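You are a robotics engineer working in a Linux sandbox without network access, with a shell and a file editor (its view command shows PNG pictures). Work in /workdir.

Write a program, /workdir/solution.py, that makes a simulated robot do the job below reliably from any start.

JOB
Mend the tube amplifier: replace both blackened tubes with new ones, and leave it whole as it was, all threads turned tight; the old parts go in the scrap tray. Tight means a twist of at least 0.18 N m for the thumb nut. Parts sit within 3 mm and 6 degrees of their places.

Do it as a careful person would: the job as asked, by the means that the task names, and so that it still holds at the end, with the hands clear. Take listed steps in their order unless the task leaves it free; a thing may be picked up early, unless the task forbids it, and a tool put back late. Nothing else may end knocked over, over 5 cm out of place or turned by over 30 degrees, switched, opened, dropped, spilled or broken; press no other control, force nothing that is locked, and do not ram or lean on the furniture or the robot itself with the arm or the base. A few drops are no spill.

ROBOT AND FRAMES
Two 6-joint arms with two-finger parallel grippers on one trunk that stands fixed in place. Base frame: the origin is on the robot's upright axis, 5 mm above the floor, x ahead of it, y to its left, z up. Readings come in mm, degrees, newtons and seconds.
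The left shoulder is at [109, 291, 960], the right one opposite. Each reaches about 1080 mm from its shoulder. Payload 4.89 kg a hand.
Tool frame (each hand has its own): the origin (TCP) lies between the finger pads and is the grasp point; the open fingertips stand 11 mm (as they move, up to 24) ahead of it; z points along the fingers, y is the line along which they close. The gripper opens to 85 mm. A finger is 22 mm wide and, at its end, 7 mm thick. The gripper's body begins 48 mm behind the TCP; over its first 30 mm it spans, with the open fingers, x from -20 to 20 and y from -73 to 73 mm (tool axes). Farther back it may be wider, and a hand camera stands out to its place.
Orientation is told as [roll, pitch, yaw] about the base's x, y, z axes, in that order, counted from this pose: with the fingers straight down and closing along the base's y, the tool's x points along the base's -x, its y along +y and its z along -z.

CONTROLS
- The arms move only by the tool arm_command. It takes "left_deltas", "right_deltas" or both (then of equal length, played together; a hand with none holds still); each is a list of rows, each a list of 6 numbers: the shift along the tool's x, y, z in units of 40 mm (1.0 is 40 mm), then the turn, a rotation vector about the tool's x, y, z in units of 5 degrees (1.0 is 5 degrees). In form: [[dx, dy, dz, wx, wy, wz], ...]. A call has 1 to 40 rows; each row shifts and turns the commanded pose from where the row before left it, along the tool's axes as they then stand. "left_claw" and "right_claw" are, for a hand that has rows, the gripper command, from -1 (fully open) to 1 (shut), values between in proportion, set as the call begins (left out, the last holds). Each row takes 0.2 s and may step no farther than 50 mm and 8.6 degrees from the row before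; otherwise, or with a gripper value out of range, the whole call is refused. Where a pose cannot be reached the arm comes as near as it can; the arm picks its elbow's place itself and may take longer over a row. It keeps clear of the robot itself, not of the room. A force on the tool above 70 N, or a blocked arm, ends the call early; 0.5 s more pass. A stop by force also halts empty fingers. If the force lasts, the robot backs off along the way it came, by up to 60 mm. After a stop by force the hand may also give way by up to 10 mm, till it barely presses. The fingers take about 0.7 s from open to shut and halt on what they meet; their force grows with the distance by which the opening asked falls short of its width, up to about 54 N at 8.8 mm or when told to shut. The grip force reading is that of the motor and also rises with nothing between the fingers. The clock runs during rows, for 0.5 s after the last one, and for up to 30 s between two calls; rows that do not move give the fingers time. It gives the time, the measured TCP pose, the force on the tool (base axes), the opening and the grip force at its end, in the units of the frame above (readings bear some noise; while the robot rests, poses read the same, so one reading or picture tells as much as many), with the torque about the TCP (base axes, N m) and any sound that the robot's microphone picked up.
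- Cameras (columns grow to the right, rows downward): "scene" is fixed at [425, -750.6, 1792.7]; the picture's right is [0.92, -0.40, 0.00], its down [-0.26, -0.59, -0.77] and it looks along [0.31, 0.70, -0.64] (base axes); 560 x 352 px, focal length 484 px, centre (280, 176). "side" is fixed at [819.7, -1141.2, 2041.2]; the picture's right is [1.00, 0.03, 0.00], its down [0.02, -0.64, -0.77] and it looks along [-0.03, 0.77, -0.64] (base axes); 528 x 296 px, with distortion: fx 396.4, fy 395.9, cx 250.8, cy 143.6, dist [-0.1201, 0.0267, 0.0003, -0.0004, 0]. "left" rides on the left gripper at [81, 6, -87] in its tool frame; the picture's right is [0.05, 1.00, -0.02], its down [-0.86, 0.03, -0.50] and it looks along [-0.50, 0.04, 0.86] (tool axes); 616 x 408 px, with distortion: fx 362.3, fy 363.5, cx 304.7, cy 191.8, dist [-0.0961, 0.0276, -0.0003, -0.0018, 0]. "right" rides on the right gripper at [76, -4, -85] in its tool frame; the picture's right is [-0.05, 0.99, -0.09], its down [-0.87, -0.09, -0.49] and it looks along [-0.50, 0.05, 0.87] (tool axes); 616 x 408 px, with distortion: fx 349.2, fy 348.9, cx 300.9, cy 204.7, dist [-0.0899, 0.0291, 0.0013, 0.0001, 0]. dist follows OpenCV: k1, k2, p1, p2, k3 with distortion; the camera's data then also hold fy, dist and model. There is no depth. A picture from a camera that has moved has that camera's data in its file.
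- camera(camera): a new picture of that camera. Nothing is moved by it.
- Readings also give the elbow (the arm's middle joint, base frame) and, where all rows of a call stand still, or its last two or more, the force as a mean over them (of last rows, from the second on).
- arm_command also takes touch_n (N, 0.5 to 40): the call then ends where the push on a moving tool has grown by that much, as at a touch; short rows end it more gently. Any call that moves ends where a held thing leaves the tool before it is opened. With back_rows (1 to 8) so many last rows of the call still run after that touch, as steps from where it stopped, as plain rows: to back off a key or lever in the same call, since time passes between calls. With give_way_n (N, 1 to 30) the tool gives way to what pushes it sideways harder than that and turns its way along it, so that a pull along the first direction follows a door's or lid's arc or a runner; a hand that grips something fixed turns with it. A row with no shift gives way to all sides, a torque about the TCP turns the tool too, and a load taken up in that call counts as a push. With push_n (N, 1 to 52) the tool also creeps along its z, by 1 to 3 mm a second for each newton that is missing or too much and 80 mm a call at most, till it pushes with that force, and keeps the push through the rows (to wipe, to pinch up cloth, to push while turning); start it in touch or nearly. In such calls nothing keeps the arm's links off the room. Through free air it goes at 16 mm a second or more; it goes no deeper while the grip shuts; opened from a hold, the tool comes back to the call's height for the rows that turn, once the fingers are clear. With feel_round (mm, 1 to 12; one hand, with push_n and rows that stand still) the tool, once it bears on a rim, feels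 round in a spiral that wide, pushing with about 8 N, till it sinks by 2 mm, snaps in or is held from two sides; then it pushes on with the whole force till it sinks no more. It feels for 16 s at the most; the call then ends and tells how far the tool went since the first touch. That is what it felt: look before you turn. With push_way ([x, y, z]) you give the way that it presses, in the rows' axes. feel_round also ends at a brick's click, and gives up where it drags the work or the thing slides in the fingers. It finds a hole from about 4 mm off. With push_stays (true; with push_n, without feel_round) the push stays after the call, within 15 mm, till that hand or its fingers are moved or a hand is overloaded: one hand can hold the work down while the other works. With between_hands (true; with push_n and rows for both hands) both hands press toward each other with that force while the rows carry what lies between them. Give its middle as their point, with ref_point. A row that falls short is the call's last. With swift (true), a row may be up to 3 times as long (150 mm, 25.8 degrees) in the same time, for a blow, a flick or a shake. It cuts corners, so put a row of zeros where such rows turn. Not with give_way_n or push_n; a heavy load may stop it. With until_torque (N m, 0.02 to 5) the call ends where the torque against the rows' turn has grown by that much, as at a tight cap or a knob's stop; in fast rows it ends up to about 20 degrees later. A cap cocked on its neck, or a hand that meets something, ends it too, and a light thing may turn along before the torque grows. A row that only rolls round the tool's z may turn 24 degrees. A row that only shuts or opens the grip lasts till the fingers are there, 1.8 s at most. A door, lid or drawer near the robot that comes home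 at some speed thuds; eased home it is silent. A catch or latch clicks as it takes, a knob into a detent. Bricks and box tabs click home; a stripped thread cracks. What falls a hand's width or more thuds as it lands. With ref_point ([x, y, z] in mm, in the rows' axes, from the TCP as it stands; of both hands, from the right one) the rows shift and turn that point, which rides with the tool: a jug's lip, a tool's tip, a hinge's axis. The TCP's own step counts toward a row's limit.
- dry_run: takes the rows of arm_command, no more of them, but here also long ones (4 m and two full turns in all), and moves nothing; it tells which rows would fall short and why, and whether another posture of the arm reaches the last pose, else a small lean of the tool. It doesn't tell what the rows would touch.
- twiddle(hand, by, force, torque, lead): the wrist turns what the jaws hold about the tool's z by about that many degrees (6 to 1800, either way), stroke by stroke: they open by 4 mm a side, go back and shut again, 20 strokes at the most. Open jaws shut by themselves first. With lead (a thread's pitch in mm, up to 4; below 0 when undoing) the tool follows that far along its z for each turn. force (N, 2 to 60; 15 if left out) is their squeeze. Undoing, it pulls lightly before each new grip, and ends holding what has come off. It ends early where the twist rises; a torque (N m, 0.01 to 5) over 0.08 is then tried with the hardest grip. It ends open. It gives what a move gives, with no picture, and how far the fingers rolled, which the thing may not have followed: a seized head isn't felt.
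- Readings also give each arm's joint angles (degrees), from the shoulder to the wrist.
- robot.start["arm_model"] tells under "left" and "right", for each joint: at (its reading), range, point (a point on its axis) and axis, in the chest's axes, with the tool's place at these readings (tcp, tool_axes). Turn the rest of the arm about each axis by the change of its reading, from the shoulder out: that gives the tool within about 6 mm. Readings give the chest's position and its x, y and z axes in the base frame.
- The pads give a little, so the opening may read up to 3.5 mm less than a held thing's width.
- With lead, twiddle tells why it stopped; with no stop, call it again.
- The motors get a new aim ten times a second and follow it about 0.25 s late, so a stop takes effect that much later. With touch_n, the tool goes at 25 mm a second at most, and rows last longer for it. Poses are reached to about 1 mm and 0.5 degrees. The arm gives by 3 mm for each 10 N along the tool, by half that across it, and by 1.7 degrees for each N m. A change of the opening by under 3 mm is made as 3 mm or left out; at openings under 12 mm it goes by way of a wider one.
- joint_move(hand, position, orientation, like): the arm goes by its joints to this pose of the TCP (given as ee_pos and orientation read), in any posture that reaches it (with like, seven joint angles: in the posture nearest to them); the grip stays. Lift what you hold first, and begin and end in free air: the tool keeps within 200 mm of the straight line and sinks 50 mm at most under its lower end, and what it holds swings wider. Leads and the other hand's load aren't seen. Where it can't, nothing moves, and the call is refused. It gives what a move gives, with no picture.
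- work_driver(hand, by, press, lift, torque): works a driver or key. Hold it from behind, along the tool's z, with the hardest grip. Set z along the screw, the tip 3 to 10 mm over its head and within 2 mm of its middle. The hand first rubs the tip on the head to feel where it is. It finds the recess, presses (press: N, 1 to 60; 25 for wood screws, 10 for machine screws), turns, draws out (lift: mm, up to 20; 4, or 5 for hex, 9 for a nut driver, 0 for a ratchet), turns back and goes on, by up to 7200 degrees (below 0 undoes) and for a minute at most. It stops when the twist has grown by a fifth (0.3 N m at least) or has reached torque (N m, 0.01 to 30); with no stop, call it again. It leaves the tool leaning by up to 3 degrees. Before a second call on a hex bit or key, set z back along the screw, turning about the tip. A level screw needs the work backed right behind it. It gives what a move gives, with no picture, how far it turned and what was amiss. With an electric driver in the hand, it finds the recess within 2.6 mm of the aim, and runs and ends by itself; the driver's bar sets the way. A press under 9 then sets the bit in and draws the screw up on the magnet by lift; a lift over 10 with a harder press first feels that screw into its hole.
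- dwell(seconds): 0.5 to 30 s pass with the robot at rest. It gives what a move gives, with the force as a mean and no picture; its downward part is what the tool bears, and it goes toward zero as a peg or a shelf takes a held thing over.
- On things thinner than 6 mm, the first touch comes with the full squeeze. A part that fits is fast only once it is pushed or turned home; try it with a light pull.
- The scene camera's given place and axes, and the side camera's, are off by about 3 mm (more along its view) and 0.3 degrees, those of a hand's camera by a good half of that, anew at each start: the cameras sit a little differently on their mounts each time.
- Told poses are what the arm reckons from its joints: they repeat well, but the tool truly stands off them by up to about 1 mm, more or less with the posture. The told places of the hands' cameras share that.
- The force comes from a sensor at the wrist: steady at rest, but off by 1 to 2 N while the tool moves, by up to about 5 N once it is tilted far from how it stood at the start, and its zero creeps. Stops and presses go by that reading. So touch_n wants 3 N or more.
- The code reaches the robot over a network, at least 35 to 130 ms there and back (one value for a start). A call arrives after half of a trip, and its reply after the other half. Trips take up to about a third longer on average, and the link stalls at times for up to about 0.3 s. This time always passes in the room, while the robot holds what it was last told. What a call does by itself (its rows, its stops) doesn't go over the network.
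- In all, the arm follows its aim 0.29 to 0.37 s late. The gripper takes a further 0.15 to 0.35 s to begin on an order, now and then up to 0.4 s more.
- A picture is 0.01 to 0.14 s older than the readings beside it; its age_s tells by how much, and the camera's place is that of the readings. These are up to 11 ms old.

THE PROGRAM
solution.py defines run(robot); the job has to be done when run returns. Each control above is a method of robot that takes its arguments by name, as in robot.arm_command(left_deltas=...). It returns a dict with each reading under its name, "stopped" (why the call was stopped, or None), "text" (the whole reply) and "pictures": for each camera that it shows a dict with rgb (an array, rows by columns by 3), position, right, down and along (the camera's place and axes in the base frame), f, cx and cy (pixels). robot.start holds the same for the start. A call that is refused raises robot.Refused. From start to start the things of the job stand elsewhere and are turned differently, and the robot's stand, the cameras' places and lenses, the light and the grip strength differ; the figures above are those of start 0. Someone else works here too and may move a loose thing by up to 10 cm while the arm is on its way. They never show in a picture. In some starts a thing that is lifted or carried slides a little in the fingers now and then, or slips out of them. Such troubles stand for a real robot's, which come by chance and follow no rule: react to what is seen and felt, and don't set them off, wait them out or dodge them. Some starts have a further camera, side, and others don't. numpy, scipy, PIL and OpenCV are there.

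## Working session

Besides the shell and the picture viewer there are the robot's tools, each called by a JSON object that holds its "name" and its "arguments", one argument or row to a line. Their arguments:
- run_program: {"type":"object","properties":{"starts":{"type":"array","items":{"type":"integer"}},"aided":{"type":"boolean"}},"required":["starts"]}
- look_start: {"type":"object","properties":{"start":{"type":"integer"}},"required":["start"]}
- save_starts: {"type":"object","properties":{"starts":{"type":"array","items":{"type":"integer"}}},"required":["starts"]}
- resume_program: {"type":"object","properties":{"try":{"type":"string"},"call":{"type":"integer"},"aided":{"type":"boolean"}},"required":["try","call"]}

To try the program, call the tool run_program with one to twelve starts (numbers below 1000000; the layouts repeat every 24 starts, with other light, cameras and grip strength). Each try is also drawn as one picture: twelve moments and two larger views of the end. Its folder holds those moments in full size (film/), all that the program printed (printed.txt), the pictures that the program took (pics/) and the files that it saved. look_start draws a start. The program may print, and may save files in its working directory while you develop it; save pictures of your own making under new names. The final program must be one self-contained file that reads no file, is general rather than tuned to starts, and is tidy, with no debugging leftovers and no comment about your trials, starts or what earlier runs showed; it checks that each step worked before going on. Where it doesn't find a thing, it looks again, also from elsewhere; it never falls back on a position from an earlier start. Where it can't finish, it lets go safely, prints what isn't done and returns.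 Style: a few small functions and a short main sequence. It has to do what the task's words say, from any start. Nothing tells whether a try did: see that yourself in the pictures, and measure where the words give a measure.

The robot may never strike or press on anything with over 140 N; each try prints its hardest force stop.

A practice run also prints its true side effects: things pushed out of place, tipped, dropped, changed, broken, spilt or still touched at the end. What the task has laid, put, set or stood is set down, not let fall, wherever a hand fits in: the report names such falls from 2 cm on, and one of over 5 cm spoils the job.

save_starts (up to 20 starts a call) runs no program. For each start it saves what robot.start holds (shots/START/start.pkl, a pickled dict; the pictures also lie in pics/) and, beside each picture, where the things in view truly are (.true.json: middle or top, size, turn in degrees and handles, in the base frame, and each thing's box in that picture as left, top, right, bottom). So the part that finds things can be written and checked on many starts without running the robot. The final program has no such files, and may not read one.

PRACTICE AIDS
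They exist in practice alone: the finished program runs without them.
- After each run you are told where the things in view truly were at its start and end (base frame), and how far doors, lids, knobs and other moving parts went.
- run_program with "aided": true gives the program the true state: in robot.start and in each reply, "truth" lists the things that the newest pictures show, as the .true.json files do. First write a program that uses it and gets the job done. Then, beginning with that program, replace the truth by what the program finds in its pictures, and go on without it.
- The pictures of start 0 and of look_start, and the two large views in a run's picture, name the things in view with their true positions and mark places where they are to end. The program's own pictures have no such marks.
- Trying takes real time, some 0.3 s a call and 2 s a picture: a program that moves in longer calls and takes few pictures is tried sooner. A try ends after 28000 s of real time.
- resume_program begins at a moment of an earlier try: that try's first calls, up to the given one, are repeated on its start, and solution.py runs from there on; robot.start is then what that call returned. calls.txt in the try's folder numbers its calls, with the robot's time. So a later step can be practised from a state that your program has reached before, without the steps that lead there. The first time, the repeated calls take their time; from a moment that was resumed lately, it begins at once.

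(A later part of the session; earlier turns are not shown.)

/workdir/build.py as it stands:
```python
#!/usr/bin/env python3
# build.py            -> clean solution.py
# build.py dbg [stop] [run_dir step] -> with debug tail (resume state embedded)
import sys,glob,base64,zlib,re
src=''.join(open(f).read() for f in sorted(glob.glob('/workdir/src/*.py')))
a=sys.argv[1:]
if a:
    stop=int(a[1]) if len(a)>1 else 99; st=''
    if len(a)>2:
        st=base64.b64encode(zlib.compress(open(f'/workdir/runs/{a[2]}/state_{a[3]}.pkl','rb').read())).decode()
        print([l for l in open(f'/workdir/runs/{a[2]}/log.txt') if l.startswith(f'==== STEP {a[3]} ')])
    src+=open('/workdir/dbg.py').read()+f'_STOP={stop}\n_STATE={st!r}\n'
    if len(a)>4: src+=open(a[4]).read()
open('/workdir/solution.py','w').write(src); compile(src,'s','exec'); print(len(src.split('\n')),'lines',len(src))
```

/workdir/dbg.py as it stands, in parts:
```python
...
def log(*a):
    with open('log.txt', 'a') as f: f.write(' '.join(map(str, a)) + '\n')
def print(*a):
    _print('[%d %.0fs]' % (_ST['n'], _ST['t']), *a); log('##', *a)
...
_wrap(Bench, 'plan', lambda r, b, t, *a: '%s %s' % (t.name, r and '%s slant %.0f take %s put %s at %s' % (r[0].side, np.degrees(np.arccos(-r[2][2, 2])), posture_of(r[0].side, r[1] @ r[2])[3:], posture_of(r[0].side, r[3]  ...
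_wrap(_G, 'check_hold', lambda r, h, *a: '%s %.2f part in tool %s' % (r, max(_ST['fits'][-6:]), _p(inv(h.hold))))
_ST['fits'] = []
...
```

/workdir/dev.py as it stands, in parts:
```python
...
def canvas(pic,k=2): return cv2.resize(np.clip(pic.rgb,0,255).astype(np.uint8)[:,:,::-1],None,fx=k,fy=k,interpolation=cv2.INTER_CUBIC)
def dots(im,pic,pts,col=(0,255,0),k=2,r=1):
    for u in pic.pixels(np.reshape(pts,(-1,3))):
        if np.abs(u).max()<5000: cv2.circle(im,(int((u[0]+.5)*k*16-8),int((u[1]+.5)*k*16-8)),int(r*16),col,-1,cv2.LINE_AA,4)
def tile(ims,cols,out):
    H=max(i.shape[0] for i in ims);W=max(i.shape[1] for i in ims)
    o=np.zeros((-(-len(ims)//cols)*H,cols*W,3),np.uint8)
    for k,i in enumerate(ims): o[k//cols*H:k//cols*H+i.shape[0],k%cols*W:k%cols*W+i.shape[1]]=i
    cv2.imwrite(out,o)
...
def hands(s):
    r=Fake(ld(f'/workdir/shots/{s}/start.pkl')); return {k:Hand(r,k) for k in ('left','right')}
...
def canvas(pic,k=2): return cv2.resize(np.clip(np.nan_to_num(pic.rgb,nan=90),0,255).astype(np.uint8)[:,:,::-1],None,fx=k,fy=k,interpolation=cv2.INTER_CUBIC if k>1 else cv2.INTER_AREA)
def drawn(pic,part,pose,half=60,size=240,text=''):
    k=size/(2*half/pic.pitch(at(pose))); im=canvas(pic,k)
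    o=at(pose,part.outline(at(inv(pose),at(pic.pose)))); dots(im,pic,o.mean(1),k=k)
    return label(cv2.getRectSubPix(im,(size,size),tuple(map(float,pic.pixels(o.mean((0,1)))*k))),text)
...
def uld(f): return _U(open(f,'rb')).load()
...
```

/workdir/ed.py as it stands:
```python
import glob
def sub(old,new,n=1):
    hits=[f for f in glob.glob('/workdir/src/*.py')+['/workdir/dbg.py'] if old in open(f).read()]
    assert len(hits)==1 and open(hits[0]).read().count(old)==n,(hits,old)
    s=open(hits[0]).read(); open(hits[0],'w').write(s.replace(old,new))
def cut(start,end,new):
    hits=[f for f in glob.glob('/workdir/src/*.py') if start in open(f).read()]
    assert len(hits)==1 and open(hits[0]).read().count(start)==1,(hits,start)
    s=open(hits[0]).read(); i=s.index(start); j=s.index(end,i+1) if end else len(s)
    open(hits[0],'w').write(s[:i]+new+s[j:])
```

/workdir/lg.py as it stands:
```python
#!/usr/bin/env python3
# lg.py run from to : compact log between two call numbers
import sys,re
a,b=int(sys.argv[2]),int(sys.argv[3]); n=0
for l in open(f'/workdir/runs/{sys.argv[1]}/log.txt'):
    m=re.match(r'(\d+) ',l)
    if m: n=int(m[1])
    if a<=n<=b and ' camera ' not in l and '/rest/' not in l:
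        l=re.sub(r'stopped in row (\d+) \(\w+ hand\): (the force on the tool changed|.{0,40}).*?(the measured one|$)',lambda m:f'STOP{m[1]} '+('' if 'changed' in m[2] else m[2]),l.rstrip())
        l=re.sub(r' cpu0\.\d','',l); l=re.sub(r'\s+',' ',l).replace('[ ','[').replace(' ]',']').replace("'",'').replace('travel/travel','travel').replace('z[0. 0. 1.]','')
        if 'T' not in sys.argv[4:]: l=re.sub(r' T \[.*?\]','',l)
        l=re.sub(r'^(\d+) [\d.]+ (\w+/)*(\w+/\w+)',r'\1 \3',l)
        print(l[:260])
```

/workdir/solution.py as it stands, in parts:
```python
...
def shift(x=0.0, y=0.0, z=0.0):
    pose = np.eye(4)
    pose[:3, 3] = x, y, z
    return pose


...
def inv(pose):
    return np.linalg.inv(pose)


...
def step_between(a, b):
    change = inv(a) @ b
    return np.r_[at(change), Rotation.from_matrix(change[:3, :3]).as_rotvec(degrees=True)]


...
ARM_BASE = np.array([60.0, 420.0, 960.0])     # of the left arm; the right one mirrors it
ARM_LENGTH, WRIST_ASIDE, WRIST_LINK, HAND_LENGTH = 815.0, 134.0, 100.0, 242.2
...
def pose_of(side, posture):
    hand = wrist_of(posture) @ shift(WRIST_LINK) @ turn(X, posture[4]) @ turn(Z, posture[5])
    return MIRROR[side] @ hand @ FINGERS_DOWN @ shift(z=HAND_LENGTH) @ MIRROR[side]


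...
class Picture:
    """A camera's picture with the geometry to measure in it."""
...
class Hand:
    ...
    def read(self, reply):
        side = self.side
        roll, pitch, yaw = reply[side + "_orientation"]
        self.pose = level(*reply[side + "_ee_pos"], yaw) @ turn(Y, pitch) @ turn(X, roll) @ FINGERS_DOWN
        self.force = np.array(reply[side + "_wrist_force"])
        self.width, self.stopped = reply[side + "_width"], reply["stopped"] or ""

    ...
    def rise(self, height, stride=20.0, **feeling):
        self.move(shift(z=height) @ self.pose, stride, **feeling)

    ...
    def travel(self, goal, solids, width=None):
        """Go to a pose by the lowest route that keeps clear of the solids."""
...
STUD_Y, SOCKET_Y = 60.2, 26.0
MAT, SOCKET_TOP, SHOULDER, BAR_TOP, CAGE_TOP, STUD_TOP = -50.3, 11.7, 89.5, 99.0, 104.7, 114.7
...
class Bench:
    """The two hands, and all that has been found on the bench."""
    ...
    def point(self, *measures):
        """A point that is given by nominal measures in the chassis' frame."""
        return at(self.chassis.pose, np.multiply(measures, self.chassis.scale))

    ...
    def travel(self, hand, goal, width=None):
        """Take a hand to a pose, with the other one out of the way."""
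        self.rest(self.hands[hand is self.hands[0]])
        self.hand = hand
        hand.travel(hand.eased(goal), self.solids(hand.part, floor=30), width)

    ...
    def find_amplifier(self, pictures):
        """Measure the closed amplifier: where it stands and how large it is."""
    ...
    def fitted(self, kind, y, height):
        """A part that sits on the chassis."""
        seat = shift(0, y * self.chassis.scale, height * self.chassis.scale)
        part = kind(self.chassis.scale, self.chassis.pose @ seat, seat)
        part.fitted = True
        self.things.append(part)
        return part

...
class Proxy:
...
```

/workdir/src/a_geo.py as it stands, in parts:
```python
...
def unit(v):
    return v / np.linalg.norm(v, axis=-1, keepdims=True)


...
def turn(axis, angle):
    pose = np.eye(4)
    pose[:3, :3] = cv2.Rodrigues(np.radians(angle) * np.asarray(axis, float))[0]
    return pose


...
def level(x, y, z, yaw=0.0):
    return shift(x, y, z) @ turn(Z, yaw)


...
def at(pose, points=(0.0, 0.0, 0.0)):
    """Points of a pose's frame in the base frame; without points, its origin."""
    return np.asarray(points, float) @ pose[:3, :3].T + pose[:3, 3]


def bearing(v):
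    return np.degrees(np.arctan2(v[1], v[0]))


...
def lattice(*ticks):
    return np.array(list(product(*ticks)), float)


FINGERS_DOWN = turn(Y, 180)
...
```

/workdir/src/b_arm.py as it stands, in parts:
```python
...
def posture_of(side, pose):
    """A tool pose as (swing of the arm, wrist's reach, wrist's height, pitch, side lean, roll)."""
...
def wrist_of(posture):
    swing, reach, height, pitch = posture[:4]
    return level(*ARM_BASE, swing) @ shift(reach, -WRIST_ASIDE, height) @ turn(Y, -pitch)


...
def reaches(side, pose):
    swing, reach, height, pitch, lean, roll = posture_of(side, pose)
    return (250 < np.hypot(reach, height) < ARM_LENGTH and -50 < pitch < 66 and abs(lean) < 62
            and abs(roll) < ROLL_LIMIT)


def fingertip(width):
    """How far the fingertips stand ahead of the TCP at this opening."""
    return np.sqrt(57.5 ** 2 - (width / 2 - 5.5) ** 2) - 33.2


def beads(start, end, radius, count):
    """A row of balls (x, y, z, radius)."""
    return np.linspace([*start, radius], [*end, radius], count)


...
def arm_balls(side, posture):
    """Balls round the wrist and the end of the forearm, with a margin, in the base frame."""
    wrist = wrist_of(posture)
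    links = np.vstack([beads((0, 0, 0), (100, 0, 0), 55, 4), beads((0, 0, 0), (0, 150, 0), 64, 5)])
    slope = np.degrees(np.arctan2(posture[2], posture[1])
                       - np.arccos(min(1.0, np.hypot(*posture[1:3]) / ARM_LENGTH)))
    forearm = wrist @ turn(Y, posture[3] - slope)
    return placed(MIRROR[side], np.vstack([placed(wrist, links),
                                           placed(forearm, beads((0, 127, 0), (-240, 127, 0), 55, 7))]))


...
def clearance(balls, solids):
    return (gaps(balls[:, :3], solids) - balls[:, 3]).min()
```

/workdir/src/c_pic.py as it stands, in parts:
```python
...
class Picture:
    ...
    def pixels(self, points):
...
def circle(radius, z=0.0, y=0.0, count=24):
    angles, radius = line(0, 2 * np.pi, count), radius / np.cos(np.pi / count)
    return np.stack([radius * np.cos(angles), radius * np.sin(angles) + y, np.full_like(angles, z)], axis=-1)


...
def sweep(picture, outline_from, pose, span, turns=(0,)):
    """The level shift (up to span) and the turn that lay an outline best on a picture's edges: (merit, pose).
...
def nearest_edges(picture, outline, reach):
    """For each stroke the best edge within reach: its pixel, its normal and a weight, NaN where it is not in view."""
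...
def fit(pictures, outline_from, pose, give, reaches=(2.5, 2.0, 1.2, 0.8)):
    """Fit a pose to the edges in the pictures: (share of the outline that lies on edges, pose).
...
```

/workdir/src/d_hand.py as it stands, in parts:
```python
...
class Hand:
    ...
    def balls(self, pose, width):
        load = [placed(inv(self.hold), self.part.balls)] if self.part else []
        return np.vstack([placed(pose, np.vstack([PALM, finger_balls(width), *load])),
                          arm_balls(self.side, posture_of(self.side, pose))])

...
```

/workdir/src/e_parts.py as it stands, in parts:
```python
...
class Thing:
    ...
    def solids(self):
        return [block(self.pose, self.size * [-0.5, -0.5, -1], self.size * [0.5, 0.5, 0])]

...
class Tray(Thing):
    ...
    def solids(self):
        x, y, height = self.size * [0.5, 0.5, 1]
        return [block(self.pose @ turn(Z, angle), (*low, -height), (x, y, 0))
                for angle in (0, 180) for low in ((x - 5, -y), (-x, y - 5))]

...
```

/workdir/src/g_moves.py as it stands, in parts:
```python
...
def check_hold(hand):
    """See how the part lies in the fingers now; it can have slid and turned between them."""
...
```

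View /workdir/v/a.png

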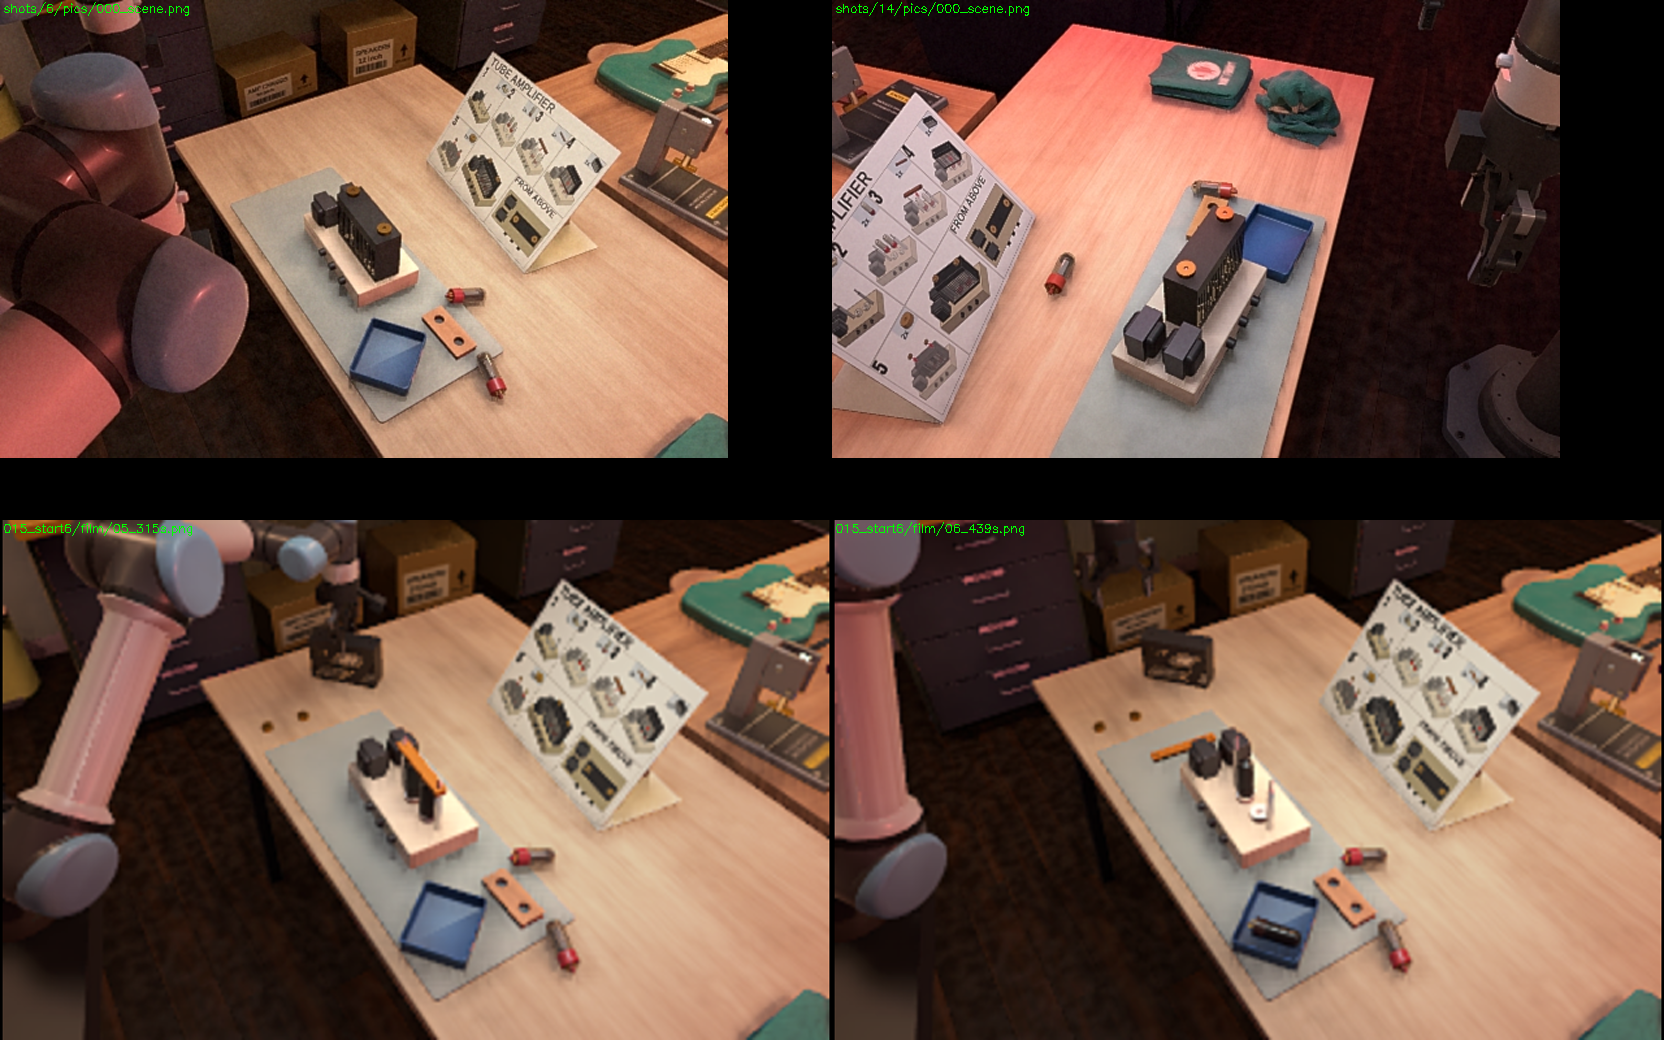

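```bash
cd /workdir && cat > t15.py <<'E'
from dev import *
B,steps,_,_=uld(f'runs/015_start6/state_4.pkl')
g=(lattice(np.arange(-750,751,3),np.arange(-750,751,3),[0])+B.middle).reshape(501,501,3)
for y in (250,300,350,400,450,500,600):
    j=np.abs(g[0,:,1]-y).argmin(); print(y,g[:,j,0][B.bare[:,j]][:1])
print(B.middle)
for p,o in (([682.8,440.1,886.8],[.5,-83.8,39.6]),([677,438.9,886.8],[-4.7,-84.5,44.8]),([669.7,437.4,886.1],[-9.2,-85,49.3]),([688.1,441.3,882.2],[6.7,-83.1,33.4])):
    P=level(*p,o[2])@turn(Y,o[1])@turn(X,o[0])@FINGERS_DOWN; q=posture_of('left',P); print(q,at(wrist_of(q),[0,127,0]))
E
python t15.py; ./lg.py 015_start6 234 243
```

```text
250 [594.72]
300 [579.72]
350 [570.72]
400 [558.72]
450 [546.72]
500 [534.72]
600 [507.72]
[705.72 427.01 744.62]
[  -0.13  424.85 -146.05   81.9    39.95    5.17] [484.83 412.03 813.95]
[  -0.31  420.75 -149.28   82.82   40.16    5.1 ] [480.71 410.74 810.72]
[  -0.53  414.98 -152.42   83.51   40.41    5.02] [474.9  409.18 807.58]
[   0.03  428.69 -147.69   81.07   39.77    4.93] [488.69 413.24 812.31]
234 settle/move l 2 -> [887.5 293.3 772.5] [-10.9 19. -5.8] F [-0.2 1.1 1.3] w 38.4 g 0.2
235 settle/move l 2 -> [887.1 292.3 772.4] [-10.9 19. -5.8] F [-0.3 1. 1.] w 38.4 g 0.1
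236 settle/move l 2 -> [887.7 293.3 772.8] [-11.4 19. -6.5] F [0.5 -0.4 1.4] w 38.4 g 0.1
237 take/grip l 1 W21.7 -> [887.6 293.3 772.7] [-11.4 19.1 -6.4] F [0.5 0.1 1.5] w 28.8 g 37.7
238 rise/move l 5 -> [887.1 292.9 812.5] [-11.3 18.3 -6.4] F [-0.1 0.6 0.6] w 28.8 g 37.2
239 put/travel l 23 -> [686.9 440.8 899.5] [5.5 -78.7 34.7] F [-0.9 -1.8 -2.8] w 28.5 g 37.7
 refit new tube 0.81 [41.3 -0.5 21.6] y-5.7 z[-0.99 0.01 -0.11]
 refit new tube 0.65 [40.8 -0.6 22.6] y-3.9 z[-0.99 0.02 -0.13]
 refit new tube 0.80 [42.1 -0.4 21.] y-10.7 z[-1. 0.01 -0.07]
 check_hold True hold [16.8 -0.2 43.5] y-5.9 z[-0.99 0.01 -0.11]
241 put/move l 2 -> [689.3 441.1 898.9] [5.9 -83.9 34.2] F [-1.2 -2. -2.6] w 28.5 g 37.5
242 enter/lower l 8 {touch_n: 4} -> [688.2 441.3 882.2] [3.3 -83.4 36.8] F [-0.7 -1.3 -2.4] w 28.5 g 37.0
243 settle/move l 2 -> [688.1 441.3 882.2] [6.7 -83.1 33.4] F [-0.7 -1.2 -2.2] w 28.5 g 37.5
```

```bash
cd /workdir && cat > x1.py <<'E'
def run(robot):
    robot = Proxy(robot)
    bench = _ST['bench'] = Bench(robot)
    bench.find_amplifier([Picture(shot) for shot in bench.robot.start["pictures"].values()])
    cage = bench.fitted(Cage, 0, CAGE_TOP); h = bench.hands[0]
    table = bench.point(0, 0, MAT)[2] - 9
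    nut = bench.point(0, STUD_Y, CAGE_TOP + 12.6); nut2 = bench.point(0, -STUD_Y, CAGE_TOP + 12.6)
    def posture(target, local, pitch, over):
        f = lambda v: at(level(*ARM_BASE, v[0]) @ shift(v[1], -WRIST_ASIDE, v[2]), local) - target - over * Z
        return np.r_[least_squares(f, [0, 700, 0]).x, pitch, 0, 0]
    for name, target, local in (('wrist2', nut, (0, 0, 0)), ('wrist2 back', nut, (-45, 0, 0)), ('wrist1', nut2, (0, 127, 0)), ('wrist1 left', nut2, (0, 175, 0)), ('beyond', nut2, (60, 127, 0)), ('forearm', nut2, (-110, 127, 0))):
        q = posture(target, local, 40, 125)
        if np.hypot(q[1], q[2]) > 815: print(name, 'far', q); continue
        bench.travel(h, pose_of('left', q), 36)
        for i in range(40):
            st = step_between(h.pose, shift(z=-4) @ h.pose)
            r = robot.arm_command(left_deltas=[(st / [40, 40, 40, 5, 5, 5]).tolist()]); h.read(r)
            t = [l for l in r['text'].split('\n') if 'leant' in l]
            if t or h.stopped: break
        q = posture_of('left', h.pose)
        print(name, 'nut in wrist', at(inv(level(*ARM_BASE, q[0]) @ shift(q[1], -WRIST_ASIDE, q[2])), target), q[:3], at(h.pose)[2] - table, t, h.stopped[:90])
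        h.rise(50)
E
./build.py dbg && cat x1.py >> solution.py
```

```text
1326 lines 63339
```

{"name": "run_program", "arguments": {
  "starts": [6],
  "aided": true
}}

```text
start 6: the program ran to its end; ended at 153 s after 134 calls; force stops 0; side effects: none; picture: runs/018_start6/film.png
truly, at the start (base frame, mm): tube cage middle [706.0, 427.0, 851.0], turned -79.0 degrees; red-based tube middle [863.0, 295.0, 762.0], turned -4.0 degrees; red-based tube middle [831.0, 121.0, 760.0], turned -85.0 degrees; thumb nut middle [695.0, 486.0, 910.0], turned 131.0 degrees; thumb nut middle [717.0, 368.0, 911.0], turned 47.0 degrees; blackened tube middle [701.0, 452.0, 844.0], turned -79.0 degrees; blackened tube middle [711.0, 401.0, 844.0], turned -79.0 degrees; scrap tray top [674.0, 207.0, 753.0], turned 52.0 degrees
truly, at the end (base frame, mm): tube cage middle [706.0, 427.0, 851.0], turned -79.0 degrees; red-based tube middle [863.0, 294.0, 762.0], turned -4.0 degrees; red-based tube middle [833.0, 120.0, 760.0], turned -34.0 degrees; thumb nut middle [695.0, 486.0, 910.0], turned 131.0 degrees; thumb nut middle [717.0, 368.0, 911.0], turned 48.0 degrees; scrap tray top [674.0, 207.0, 753.0], turned 52.0 degrees; amplifier leaflet middle [1081.0, 542.0, 873.0], turned -84.0 degrees; scrap tray middle [674.0, 207.0, 764.0], turned 52.0 degrees; folded teal t-shirt middle [1070.0, -164.0, 772.0], turned -74.0 degrees; folded teal t-shirt middle [1068.0, -161.0, 751.0], turned -77.0 degrees; repair board middle [674.0, 440.0, 752.0], turned -76.0 degrees; amplifier chassis middle [693.0, 464.0, 832.0], turned -79.0 degrees
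[25 42s] wrist2 nut in wrist [  0.4   0.3 -56.9] [ 18.  623.4  12.4] 112.43522740609524 ['the left forearm leant on something, up to 11 N'] 
[46 62s] wrist2 back nut in wrist [-44.8  -0.8 -49. ] [ 18.1 668.4   4.6] 103.7352274060953 ['the left forearm leant on something, up to 10 N'] 
[63 81s] wrist1 nut in wrist [ -0.4 128.9 -66.3] [ -4.1 659.2  21.9] 122.7352274060953 ['the left forearm leant on something, up to 21 N'] 
[83 101s] wrist1 left nut in wrist [  0.7 173.3 -55.1] [ -7.9 657.   10.6] 110.63522740609528 ['the left forearm leant on something, up to 15 N'] 
[104 122s] beyond nut in wrist [ 60.9 126.4 -50.7] [ -3.9 597.9   6.3] 105.03522740609526 ['the left forearm leant on something, up to 23 N'] 
[133 151s] forearm nut in wrist [-110.6  127.6  -19.7] [ -4.  769.4 -24.7] 75.33522740609521 ['the left forearm leant on something, up to 16 N']
```

```bash
cd /workdir && python - <<'E'
from ed import *
sub("beads((0, 0, 0), (100, 0, 0), 55, 4), beads((0, 0, 0), (0, 150, 0), 64, 5)","beads((0, 0, 0), (100, 0, 0), 62, 4), beads((0, 0, 0), (0, 135, 0), 63, 5)")
sub("beads((0, 127, 0), (-240, 127, 0), 55, 7)","beads((25, 127, 0), (-245, 127, 0), 61, 9)")
E
cat > t15.py <<'E'
from dev import *
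B,steps,_,_=uld(f'runs/013_start14/state_0.pkl')
print(at(B.chassis.pose),bearing(B.chassis.pose[:,0]),B.point(0,60,114),B.point(0,127,52))
S=B.chassis.solids()
for p in B.things:
    if isinstance(p,NewTube) and p.pose[0,3]>1000:
      for hh in (0,45):
        c=at(p.pose,[0,0,hh]); print(c,p.pose[:3,2])
        azs=np.arange(-70,71,10); print('   ',' '.join('%4d'%a for a in azs))
        for tilt in range(20,70,4):
            o=[]
            for az in azs:
                P=level(*c,az)@turn(Y,-tilt)@FINGERS_DOWN@shift(z=-19); q=posture_of('left',P)
                o.append('%4.0f'%clearance(arm_balls('left',q),S) if reaches('left',P) else '   .')
            print('%3d'%tilt,' '.join(o))
E
python t15.py
```

```text
[828.14 337.2  806.16] -15.550037242607912 [844.49 395.97 922.07] [862.75 461.59 859.03]
[1081.89  343.34  764.26] [-0.04 -1.    0.02]
     -70  -60  -50  -40  -30  -20  -10    0   10   20   30   40   50   60   70
 20    .    .    .    .    .    .    .    .    .    .    .    .    .    .    .
 24    .    .    .    .    .    .    .    .    .    .    .    .    .    .    .
 28    .    .    .    .  -13  -22  -28  -30  -27    .    .    .    .    .    .
 32    .    .    .  -13  -30  -37  -47  -48  -44  -41    .    .    .    .    .
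 36    .    .    .  -21  -44  -51  -65  -57  -51  -55  -50    .    .    .    .
 40    .    .    3  -21  -46  -60  -57  -52  -49  -57  -55    .    .    .    .
 44    .    .  -12  -23  -44  -59  -50  -49  -48  -53  -58  -29    .    .    .
 48    .    .  -29  -40  -49  -57  -64  -68  -61  -53  -56  -26    .    .    .
 52    .    .  -47  -59  -68  -71  -64  -84  -60  -60  -51  -23    .    .    .
 56    .    .  -67  -79  -80  -65  -63  -69  -58  -65  -45  -35    .    .    .
 60    .    .  -61  -80  -75  -63  -70  -73  -72  -69  -65    .    .    .    .
 64    .    .  -55  -71  -79  -78  -79  -80  -81  -84  -85    .    .    .    .
 68    .    .  -56  -84  -89  -79    .    .    .    .  -82    .    .    .    .
[1079.9   298.38  764.96] [-0.04 -1.    0.02]
     -70  -60  -50  -40  -30  -20  -10    0   10   20   30   40   50   60   70
 20    .    .    .    .    .    .    .    .    .    .    .    .    .    .    .
 24    .    .    .    .    .    .    .    .    .    .    .    .    .    .    .
 28    .    .    .    .  -16  -25  -27  -30  -28    .    .    .    .    .    .
 32    .    .    .  -21  -35  -42  -46  -49  -46  -37    .    .    .    .    .
 36    .    .    .  -34  -51  -50  -59  -64  -59  -48  -23    .    .    .    .
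 40    .    .  -25  -46  -55  -52  -54  -55  -55  -49  -21    .    .    .    .
 44    .    .  -26  -53  -52  -52  -48  -48  -56  -47  -29    .    .    .    .
 48    .    .  -31  -52  -56  -64  -67  -52  -62  -48  -35    .    .    .    .
 52    .    .  -50  -61  -68  -72  -79  -51  -59  -51  -39    .    .    .    .
 56    .    .  -70  -81  -78  -69  -70  -52  -54  -50  -42    .    .    .    .
 60    .    .  -86  -79  -72  -69  -71  -72  -71  -68  -62    .    .    .    .
 64    .    .  -81  -72  -74  -77  -82  -81  -83  -86  -82    .    .    .    .
 68    .    .  -81  -87  -82  -80    .    .    .  -82  -82    .    .    .    .
```

```bash
cd /workdir && cat > t15.py <<'E'
from dev import *
def hold(p,slant,height,bite):
    a=np.radians(slant); b=(bite-9.5*abs(np.cos(a)))/np.sin(a)
    return shift(z=height*p.scale)@turn(Y,slant)@FINGERS_DOWN@turn(Z,180*(slant<90))@shift(z=b-fingertip(p.size[0]))
for s,k in ((5,7),(16,6)):
    B,steps,_,_=uld(f'runs/016_start{s}/state_4.pkl'); p=steps[k][1]; S=B.solids(p); R=[]
    up=p.pose@turn(Z,bearing(p.pose[2]))
    h=B.hands[0]
    for bite,slack in ((12.8,10),(12.8,7),(7,10),(7,7),(5,7)):
      R=[]
      for height,slant,roll in product((47,40,32,25,18,12,0),(35,45,55,65,75,89,91,105,120,135,145),(0,-10,10,-20,20)):
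        P=up@turn(Z,roll)@hold(p,slant,height,bite)
        if bite*np.cos(np.radians(roll))+23*np.sin(np.radians(abs(roll)))>13.5: continue
        if reaches(h.side,P): R.append((round(clearance(h.balls(P,p.size[0]+slack),S),1),height,slant,roll))
      print(s,bite,slack,[' '.join(map(str,r)) for r in sorted(R,reverse=True)[:6]])
E
python t15.py; python - <<'E'
import json,glob
for s in sorted(map(int,__import__('os').listdir('/workdir/shots'))):
    if s%24 in (5,14,16,2):
        t={ (x['name'],tuple(x.get('middle',[]))) for f in glob.glob(f'/workdir/shots/{s}/pics/*.true.json') for x in (lambda d:d if isinstance(d,list) else d.get('things',d))(json.load(open(f))) if 'red' in x['name']}
        print(s,t)
E
```

```text
5 12.8 10 ['-4.8 40 35 0', '-5.1 40 45 0', '-5.2 32 35 0', '-5.8 47 65 0', '-6.0 47 55 0', '-6.4 47 75 0']
5 12.8 7 ['-3.6 40 45 0', '-4.3 32 35 0', '-4.4 40 35 0', '-5.3 40 55 0', '-5.9 32 45 0', '-6.0 40 65 0']
5 7 10 ['-0.4 25 65 -10', '-0.8 25 75 -10', '-1.1 25 55 -10', '-1.2 18 45 -10', '-1.5 18 55 -10', '-1.9 32 35 0']
5 7 7 ['0.5 25 75 -10', '0.4 25 65 -10', '-0.1 18 45 -10', '-0.3 18 55 -10', '-0.5 25 55 -10', '-0.6 25 91 -10']
5 5 7 ['1.0 25 75 -10', '0.7 18 45 -10', '0.7 12 55 -20', '0.6 18 75 -20', '0.6 18 65 -20', '0.6 18 55 -10']
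16 12.8 10 ['6.5 0 75 0', '4.9 0 65 0', '3.0 0 55 0', '-0.7 0 45 0', '-0.8 47 91 0', '-1.0 47 89 0']
16 12.8 7 ['7.0 0 75 0', '5.5 0 65 0', '3.5 0 55 0', '0.6 47 91 0', '0.2 47 89 0', '0.2 0 45 0']
16 7 10 ['6.6 0 75 0', '5.4 0 75 10', '4.9 0 65 0', '4.7 0 75 -10', '2.9 0 55 0', '2.8 0 65 -10']
16 7 7 ['7.1 0 75 0', '5.4 0 75 10', '5.4 0 75 -10', '5.4 0 65 0', '3.6 0 55 0', '3.5 0 65 -10']
16 5 7 ['7.3 0 75 10', '7.1 0 75 0', '5.6 0 65 0', '5.2 0 75 -10', '3.4 0 55 0', '3.0 0 65 -10']
2 {('red-based tube', ())}
5 {('red-based tube', ())}
14 {('red-based tube', ())}
16 {('red-based tube', ())}
26 {('red-based tube', ())}
38 {('red-based tube', ())}
```

```bash
cd /workdir && ./lg.py 016_start12 98 118 | cut -c1-190; grep -h check_hold runs/016_start*/log.txt | grep -v camera | cut -c1-110 | awk '{$1=$1};1' | sed 's/check_hold //; s/part in tool//; s/cpu.*//' | head -50
```

```text
98 loosen/grip l 1 W20.7 -> [765.1 263.6 934.9] [0. 0.1 -161.9] F [0.9 -1.1 0.2] w 25.6 g 29.2
99 loosen/spin l 14 -> [764.6 264.3 936.6] [0. 0.2 158.2] F [-0.9 -1.1 -0.1] w 24.8 g 24.5
100 rise/move l 9 {touch_n: 5} -> [764.8 264.1 941.6] [-0.1 0.3 158.1] F [0.7 -0.5 -0.5] w 24.8 g 24.7
101 rise/move l 7 {touch_n: 9} -> [765. 264.3 972.] [-0.1 0.3 158.1] F [0.2 -0.4 -0.7] w 24.8 g 25.5
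 take part in tool [0. 0.5 12.9] y89.8 z[-0. -0. -1.]
102 put/travel l 24 -> [707.5 609.6 816.6] [0.1 0.2 0.9] F [-0.1 0. 0.6] w 20.4 g 0.1 STOP24 the held thing left the tool; the comman
## Trying anew, as STOP24 the held thing left the tool; the comman
103 release/grip l 1 W32.7 -> [707.6 609.5 815.7] [0.1 0.3 0.9] F [0.8 -0.5 0.6] w 32.4 g 0.1
104 rise/move l 4 -> [707.5 609.5 856.3] [0.1 0.2 0.9] F [-0.1 -0.7 -0.2] w 32.4 g 0.1
105 release/move l 3 -> [707.5 609.9 890.9] [0.1 0.3 0.9] F [0.2 -0.2 -0.7] w 32.4 g 0.1
106 view/travel l 4 W85.0 -> [656.3 609.4 955.7] [0.2 0.1 0.9] F [0.4 -0.7 -0.5] w 85.2 g 0.1
 spot thumb nut True [674.1 601.4 756.7] y91.1 z[-0.01 0. 1.]
 plan thumb nut left slant 0 take [0.3 -0.3 2.5] put [0. -0. -26.8] at [708.5 609.5 761.3] y90.9 
108 approach/travel l 5 W37.7 -> [674.3 600.9 844.8] [-0.6 -0.3 31.] F [0.5 -0.9 -0.8] w 38.0 g 0.0
 refit thumb nut 0.79 [674.5 601.6 756.8] y91.1 z[-0.01 0. 1.]
 plan thumb nut left slant 0 take [0.3 -0.3 2.5] put [0. -0. -26.8] at [708.5 609.5 761.3] y90.9 
110 take/travel l 3 W37.7 -> [674.6 601.5 803.9] [-0.3 -0.3 31.4] F [0. -0.7 -0.5] w 38.0 g 0.1
111 take/lower l 19 {touch_n: 4} -> [675. 601.6 772.8] [-0.3 -0.3 30.9] F [0.8 -1.1 1.] w 38.0 g 0.0 STOP10 
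112 settle/move l 2 -> [674. 601.9 774.8] [-0.3 -0.3 30.9] F [0.5 -0.6 -0.5] w 38.0 g 0.1
113 settle/move l 2 -> [674.9 601.9 775.7] [-0.3 -0.3 31.4] F [0.5 -0.5 0.1] w 38.0 g 0.0
114 settle/move l 2 -> [674. 602.1 775.7] [-0.3 -0.3 31.4] F [0.9 -0.3 -0.1] w 38.0 g 0.1
115 take/grip l 1 W18.7 -> [674. 602.1 775.6] [-0.3 -0.3 30.9] F [0.4 -0.4 -0.3] w 26.4 g 58.6
116 rise/move l 5 -> [674.5 601.5 815.4] [-0.3 -0.3 30.9] F [0.3 -0.6 -0.9] w 26.4 g 57.7
 take part in tool [-0.1 -0.6 12.7] y89.8 z[0. -0. -1.]
117 put/travel l 5 -> [708.1 610.2 814.2] [0.1 0. 0.9] F [0.7 -0.6 -0.4] w 26.4 g 58.1
 check_hold True 0.65 part in tool [3.8 -0.1 12.2] y89.8 z[-0.06 -0. -1.]
True 0.95  [ 0.8 0.1 13. ] y90.0 z[-0. 0.01 -1. ] 
True 0.95  [-0.7 -0.1 13.4] y90.0 z[ 0.04 -0. -1. ] 
True 0.82  [-0.4 0. -0.3] y90.2 z[-0.01 0. -1. ] 
True 1.00  [ 0.5 -0.1 16. ] y89.9 z[-0. -0. -1.] 
True 0.97  [-0.6 -0. 11.8] y89.7 z[ 0.03 -0. -1. ] 
True 0.95  [-1.5 -0.1 12.7] y90.2 z[ 0.06 -0. -1. ] 
True 0.58  [0.8 0.1 1.4] y-89.8 z[-0. 0. -1.] 
True 0.71  [-0.4 0. 16.2] y-90.1 z[ 0. 0. -1.] 
True 1.00  [-0.1 -0. 12.3] y90.0 z[ 0.01 -0. -1. ] 
True 0.98  [ 0.4 -0. 12.3] y90.2 z[ 0.01 0. -1. ] 
True 0.79  [-0.5 0.1 13.5] y90.0 z[ 0.05 0. -1. ] 
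True 0.69  [-2.6 -0.1 13.9] y90.3 z[ 0.04 -0.01 -1. ] 
True 0.93  [-0.2 0.1 -0.2] y90.0 z[-0.01 0. -1. ] 
True 0.91  [-0.8 -0. 15.6] y-89.9 z[ 0. -0.01 -1. ] 
True 1.00  [ 0.2 0. 12.2] y89.5 z[ 0.02 -0. -1. ] 
True 0.65  [ 3.8 -0.1 12.2] y89.8 z[-0.06 -0. -1. ] 
False 0.42  [ 0.3 -0.3 -0.3] y-90.0 z[ 0. -0.01 -1. ] 
True 0.66  [-0.1 -0. 14.4] y-89.9 z[-0.01 -0. -1. ] 
True 0.95  [ 0.7 -0. 12.9] y90.4 z[ 0.01 0. -1. ] 
True 1.00  [ 1. -0. 13.9] y90.1 z[-0. 0. -1.] 
True 0.57  [0.1 0. 0.2] y-89.9 z[-0. 0. -1.] 
True 0.69  [-0.1 -0. 16.1] y-89.9 z[ 0. -0. -1.] 
True 1.00  [-0.5 -0. 12. ] y90.3 z[ 0.03 0. -1. ] 
True 0.90  [-0.6 -0.1 11.4] y-90.2 z[ 0.04 0. -1. ] 
True 0.97  [-0.2 -0. 13.7] y90.0 z[ 0.03 0. -1. ] 
True 1.00  [-0.3 0. 11.3] y89.8 z[ 0.03 -0. -1. ] 
False 0.45  [-0.3 0.2 0.1] y90.3 z[ 0. 0.01 -1. ] 
True 0.67  [-0.1 -0. 14.8] y90.1 z[-0. 0. -1.] 
True 0.75  [ 0.1 -0. 13.5] y89.9 z[ 0.03 -0.01 -1. ] 
True 0.75  [-0.2 0. 13.3] y89.7 z[ 0.05 0. -1. ] 
True 0.68  [-0.2 -0. 0.2] y-90.1 z[-0. -0.01 -1. ] 
True 1.00  [ 0.8 0.1 16. ] y-90.0 z[-0.01 0.01 -1. ] 
True 0.95  [-0.7 0. 11.4] y90.1 z[ 0.01 0. -1. ] 
True 0.92  [-0.9 0. 11.7] y90.3 z[ 0.02 0. -1. ] 
True 0.54  [ 0.5 0.1 -1.9] y90.3 z[-0. 0.01 -1. ] 
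True 0.71  [-0.2 -0. 14.4] y89.9 z[-0.01 0. -1. ] 
True 1.00  [-0.6 -0. 12. ] y90.0 z[ 0.03 0. -1. ] 
True 1.00  [-1.4 -0.1 13.1] y90.1 z[ 0.03 -0. -1. ] 
True 0.94  [0.1 0. 0.8] y89.8 z[ 0. 0. -1.] 
True 1.00  [-0.8 -0. 16.4] y89.9 z[ 0.01 -0. -1. ] 
True 0.95  [-0.9 0. 11.7] y90.3 z[ 0.03 0. -1. ] 
True 0.95  [-1.4 -0. 11.5] y90.0 z[ 0.05 -0. -1. ] 
True 0.52  [ 0.5 0. -0.2] y90.1 z[-0. 0. -1.] 
True 0.93  [-0.5 -0. 16. ] y90.0 z[-0. -0. -1.] 
```

```bash
cd /workdir && cat > t20.py <<'E'
from dev import *
import re
def holdlooks(pattern,name):
    for r in sorted(glob.glob('runs/'+pattern)):
        r=os.path.basename(r)
        for l in open(f'runs/{r}/log.txt'):
            m=re.match(r'(\d+) .*check_hold/look camera',l)
            if m:
                p,st=look(r,int(m[1]))
                if name in st['part'].name: yield r,int(m[1]),p,st
class H:
    def __init__(s,p,st): s.__dict__.update(st); s.p=p
    def look(s): return s.p
if __name__=='__main__':
    ims=[]
    for r,n,p,st in holdlooks(sys.argv[1],sys.argv[2]):
        h=H(p,st); b=inv(h.hold); ok=check_hold(h); a=inv(h.hold)
        ims.append(drawn(p,h.part,a,float(sys.argv[3]),int(sys.argv[4]),f'{r[9:]} {ok*1} {at(a)[0]:.1f} {at(a)[2]-at(b)[2]:.1f} {step_between(b,a)[3:].round()@np.ones(3):.0f}'))
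    tile(ims,int(sys.argv[5]),'v/a.png')
E
python t20.py '016*' nut 22 250 7
```

```text
(no output)
```

View /workdir/v/a.png

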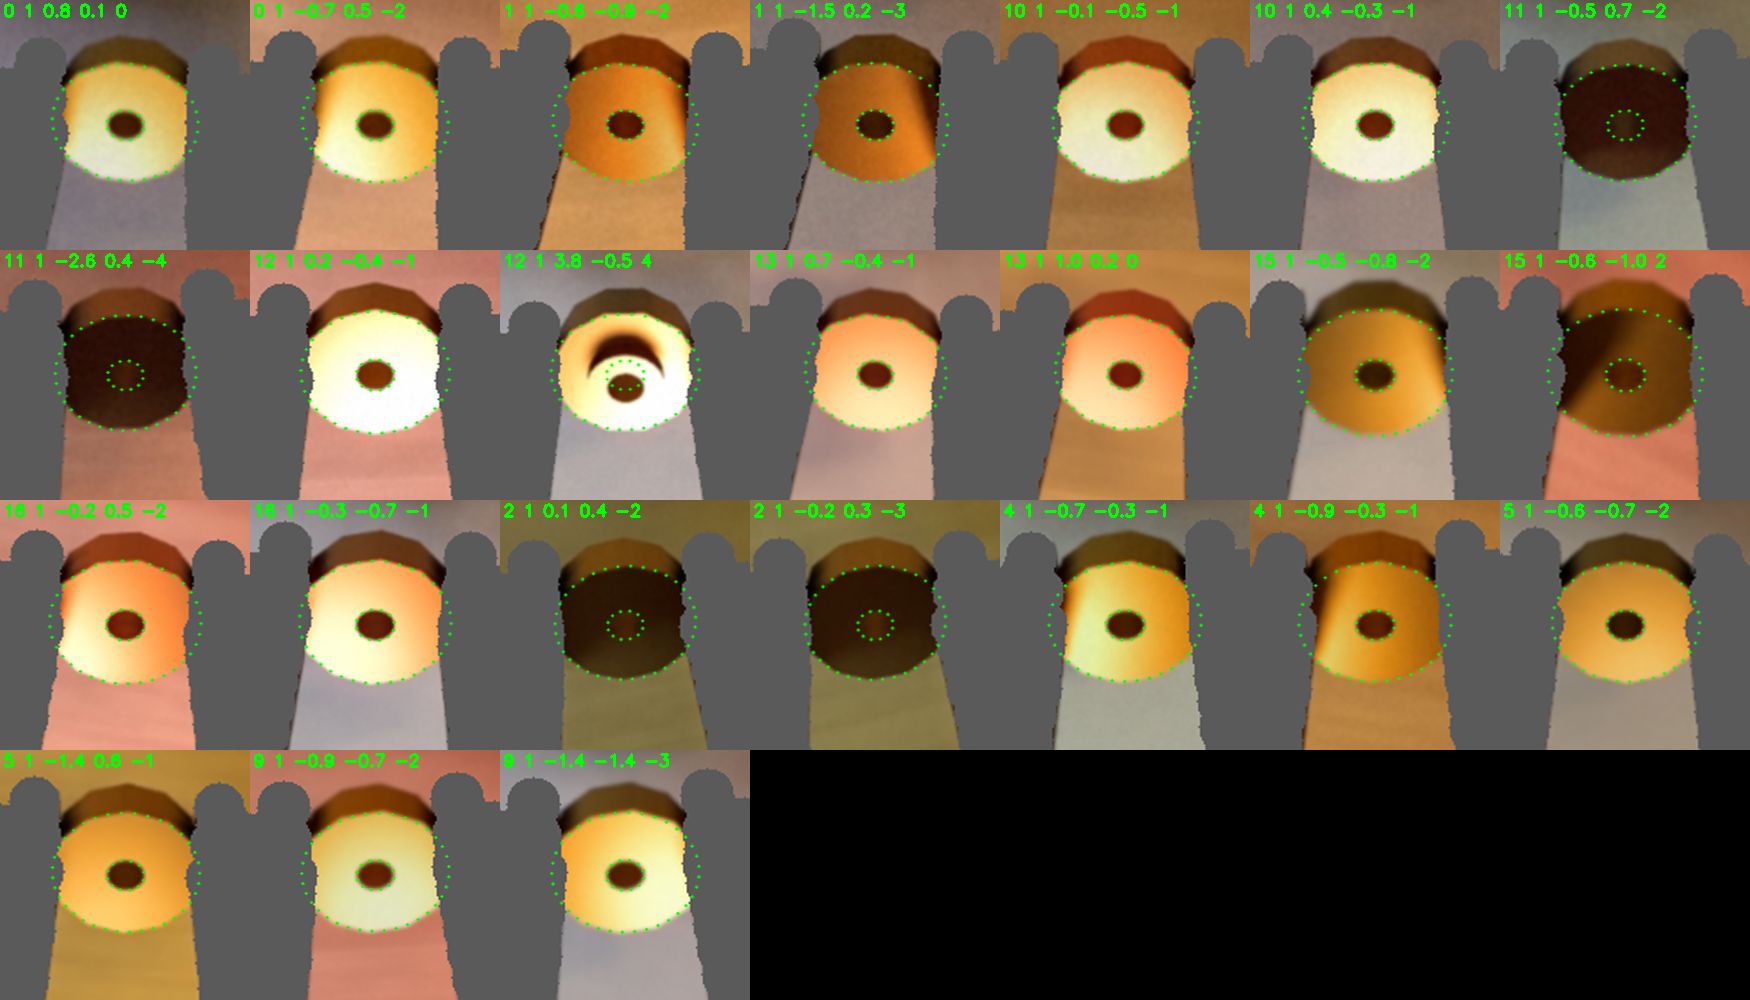

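```bash
cd /workdir && cat > t21.py <<'E'
from t20 import *
ims=[]
for r,n,flip in (('016_start12',118,1),('016_start12',109,1),('016_start10',0,0),('016_start13',0,0)):
    if not n: n=next(holdlooks(r,'nut'))[1]
    p,st=look(r,n,False); s=st['chassis'].scale
    if st['part']: nut=st['part']; pose=st['pose']@inv(st['hold'])
    else: nut=[t for t in st['things'] if isinstance(t,Nut)][1]; pose=nut.pose
    best=[]
    for T in (7,7.5,8,8.5,9,9.5):
      for R,Hh in (product((5.5,6,6.5,7),(3,3.5,4,4.5,5,5.5)) if flip else [(0,0)]):
        def o(eye):
            near=lambda c:c[unit(c.mean(1)[:,:2])@unit(eye[:2])>.2]
            e=[circle(12.6,count=36),near(circle(12.6,-T,count=36))]+([circle(R,Hh),near(circle(R)),circle(3.2,Hh,count=12)] if flip else [circle(3.2,count=12)])
            return np.vstack(e)*s
        P=sweep(p,o,pose@shift(z=-4*(n==118)),6)[1]; sh,P=fit([p],o,P,(3,3,3,0.5,0.5,0),(1.5,1,.6))
        e=at(P,o(at(inv(P),at(p.pose)))); px,nn,w=nearest_edges(p,e,.6); res=np.nanmean(np.minimum(np.abs(((p.pixels(e.mean(1))-px)*nn).sum(1)),1.5))
        best.append((res,T,R,Hh,e,P))
    best.sort(key=first); print(s,[np.round(b[:4],2).tolist() for b in best[:3]],at(inv(pose)@best[0][5]))
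    k=5; im=canvas(p,k); dots(im,p,best[0][4].mean(1),k=k,r=1.5); ims.append(cv2.getRectSubPix(im,(450,450),tuple(map(float,p.pixels(at(best[0][5]))*k))))
tile(ims,4,'v/b.png')
E
python t21.py; python t20.py '016*' cage 90 300 6; mv v/a.png v/c.png; python t20.py '016*' bar 90 300 6; python - <<'E'
import cv2,numpy as np
cv2.imwrite('/workdir/v/a.png',np.vstack([cv2.imread(f'/workdir/v/{c}.png') for c in 'bca']))
E
```

```text
1.0189982809702574 [[0.57, 8.5, 6.5, 4.0], [0.57, 9.0, 6.5, 3.5], [0.58, 9.0, 6.5, 4.0]] [ 0.56  1.71 -2.75]
1.0189982809702574 [[0.41, 9.5, 7.0, 4.0], [0.42, 9.0, 6.5, 4.0], [0.42, 8.5, 6.5, 4.0]] [-0.35  0.5   2.45]
1.0047150428707488 [[0.29, 9.0, 0.0, 0.0], [0.31, 8.5, 0.0, 0.0], [0.36, 9.5, 0.0, 0.0]] [-0.22  0.82  1.2 ]
0.9588034192845428 [[0.41, 9.0, 0.0, 0.0], [0.45, 8.5, 0.0, 0.0], [0.47, 9.5, 0.0, 0.0]] [0.29 0.03 0.56]
```

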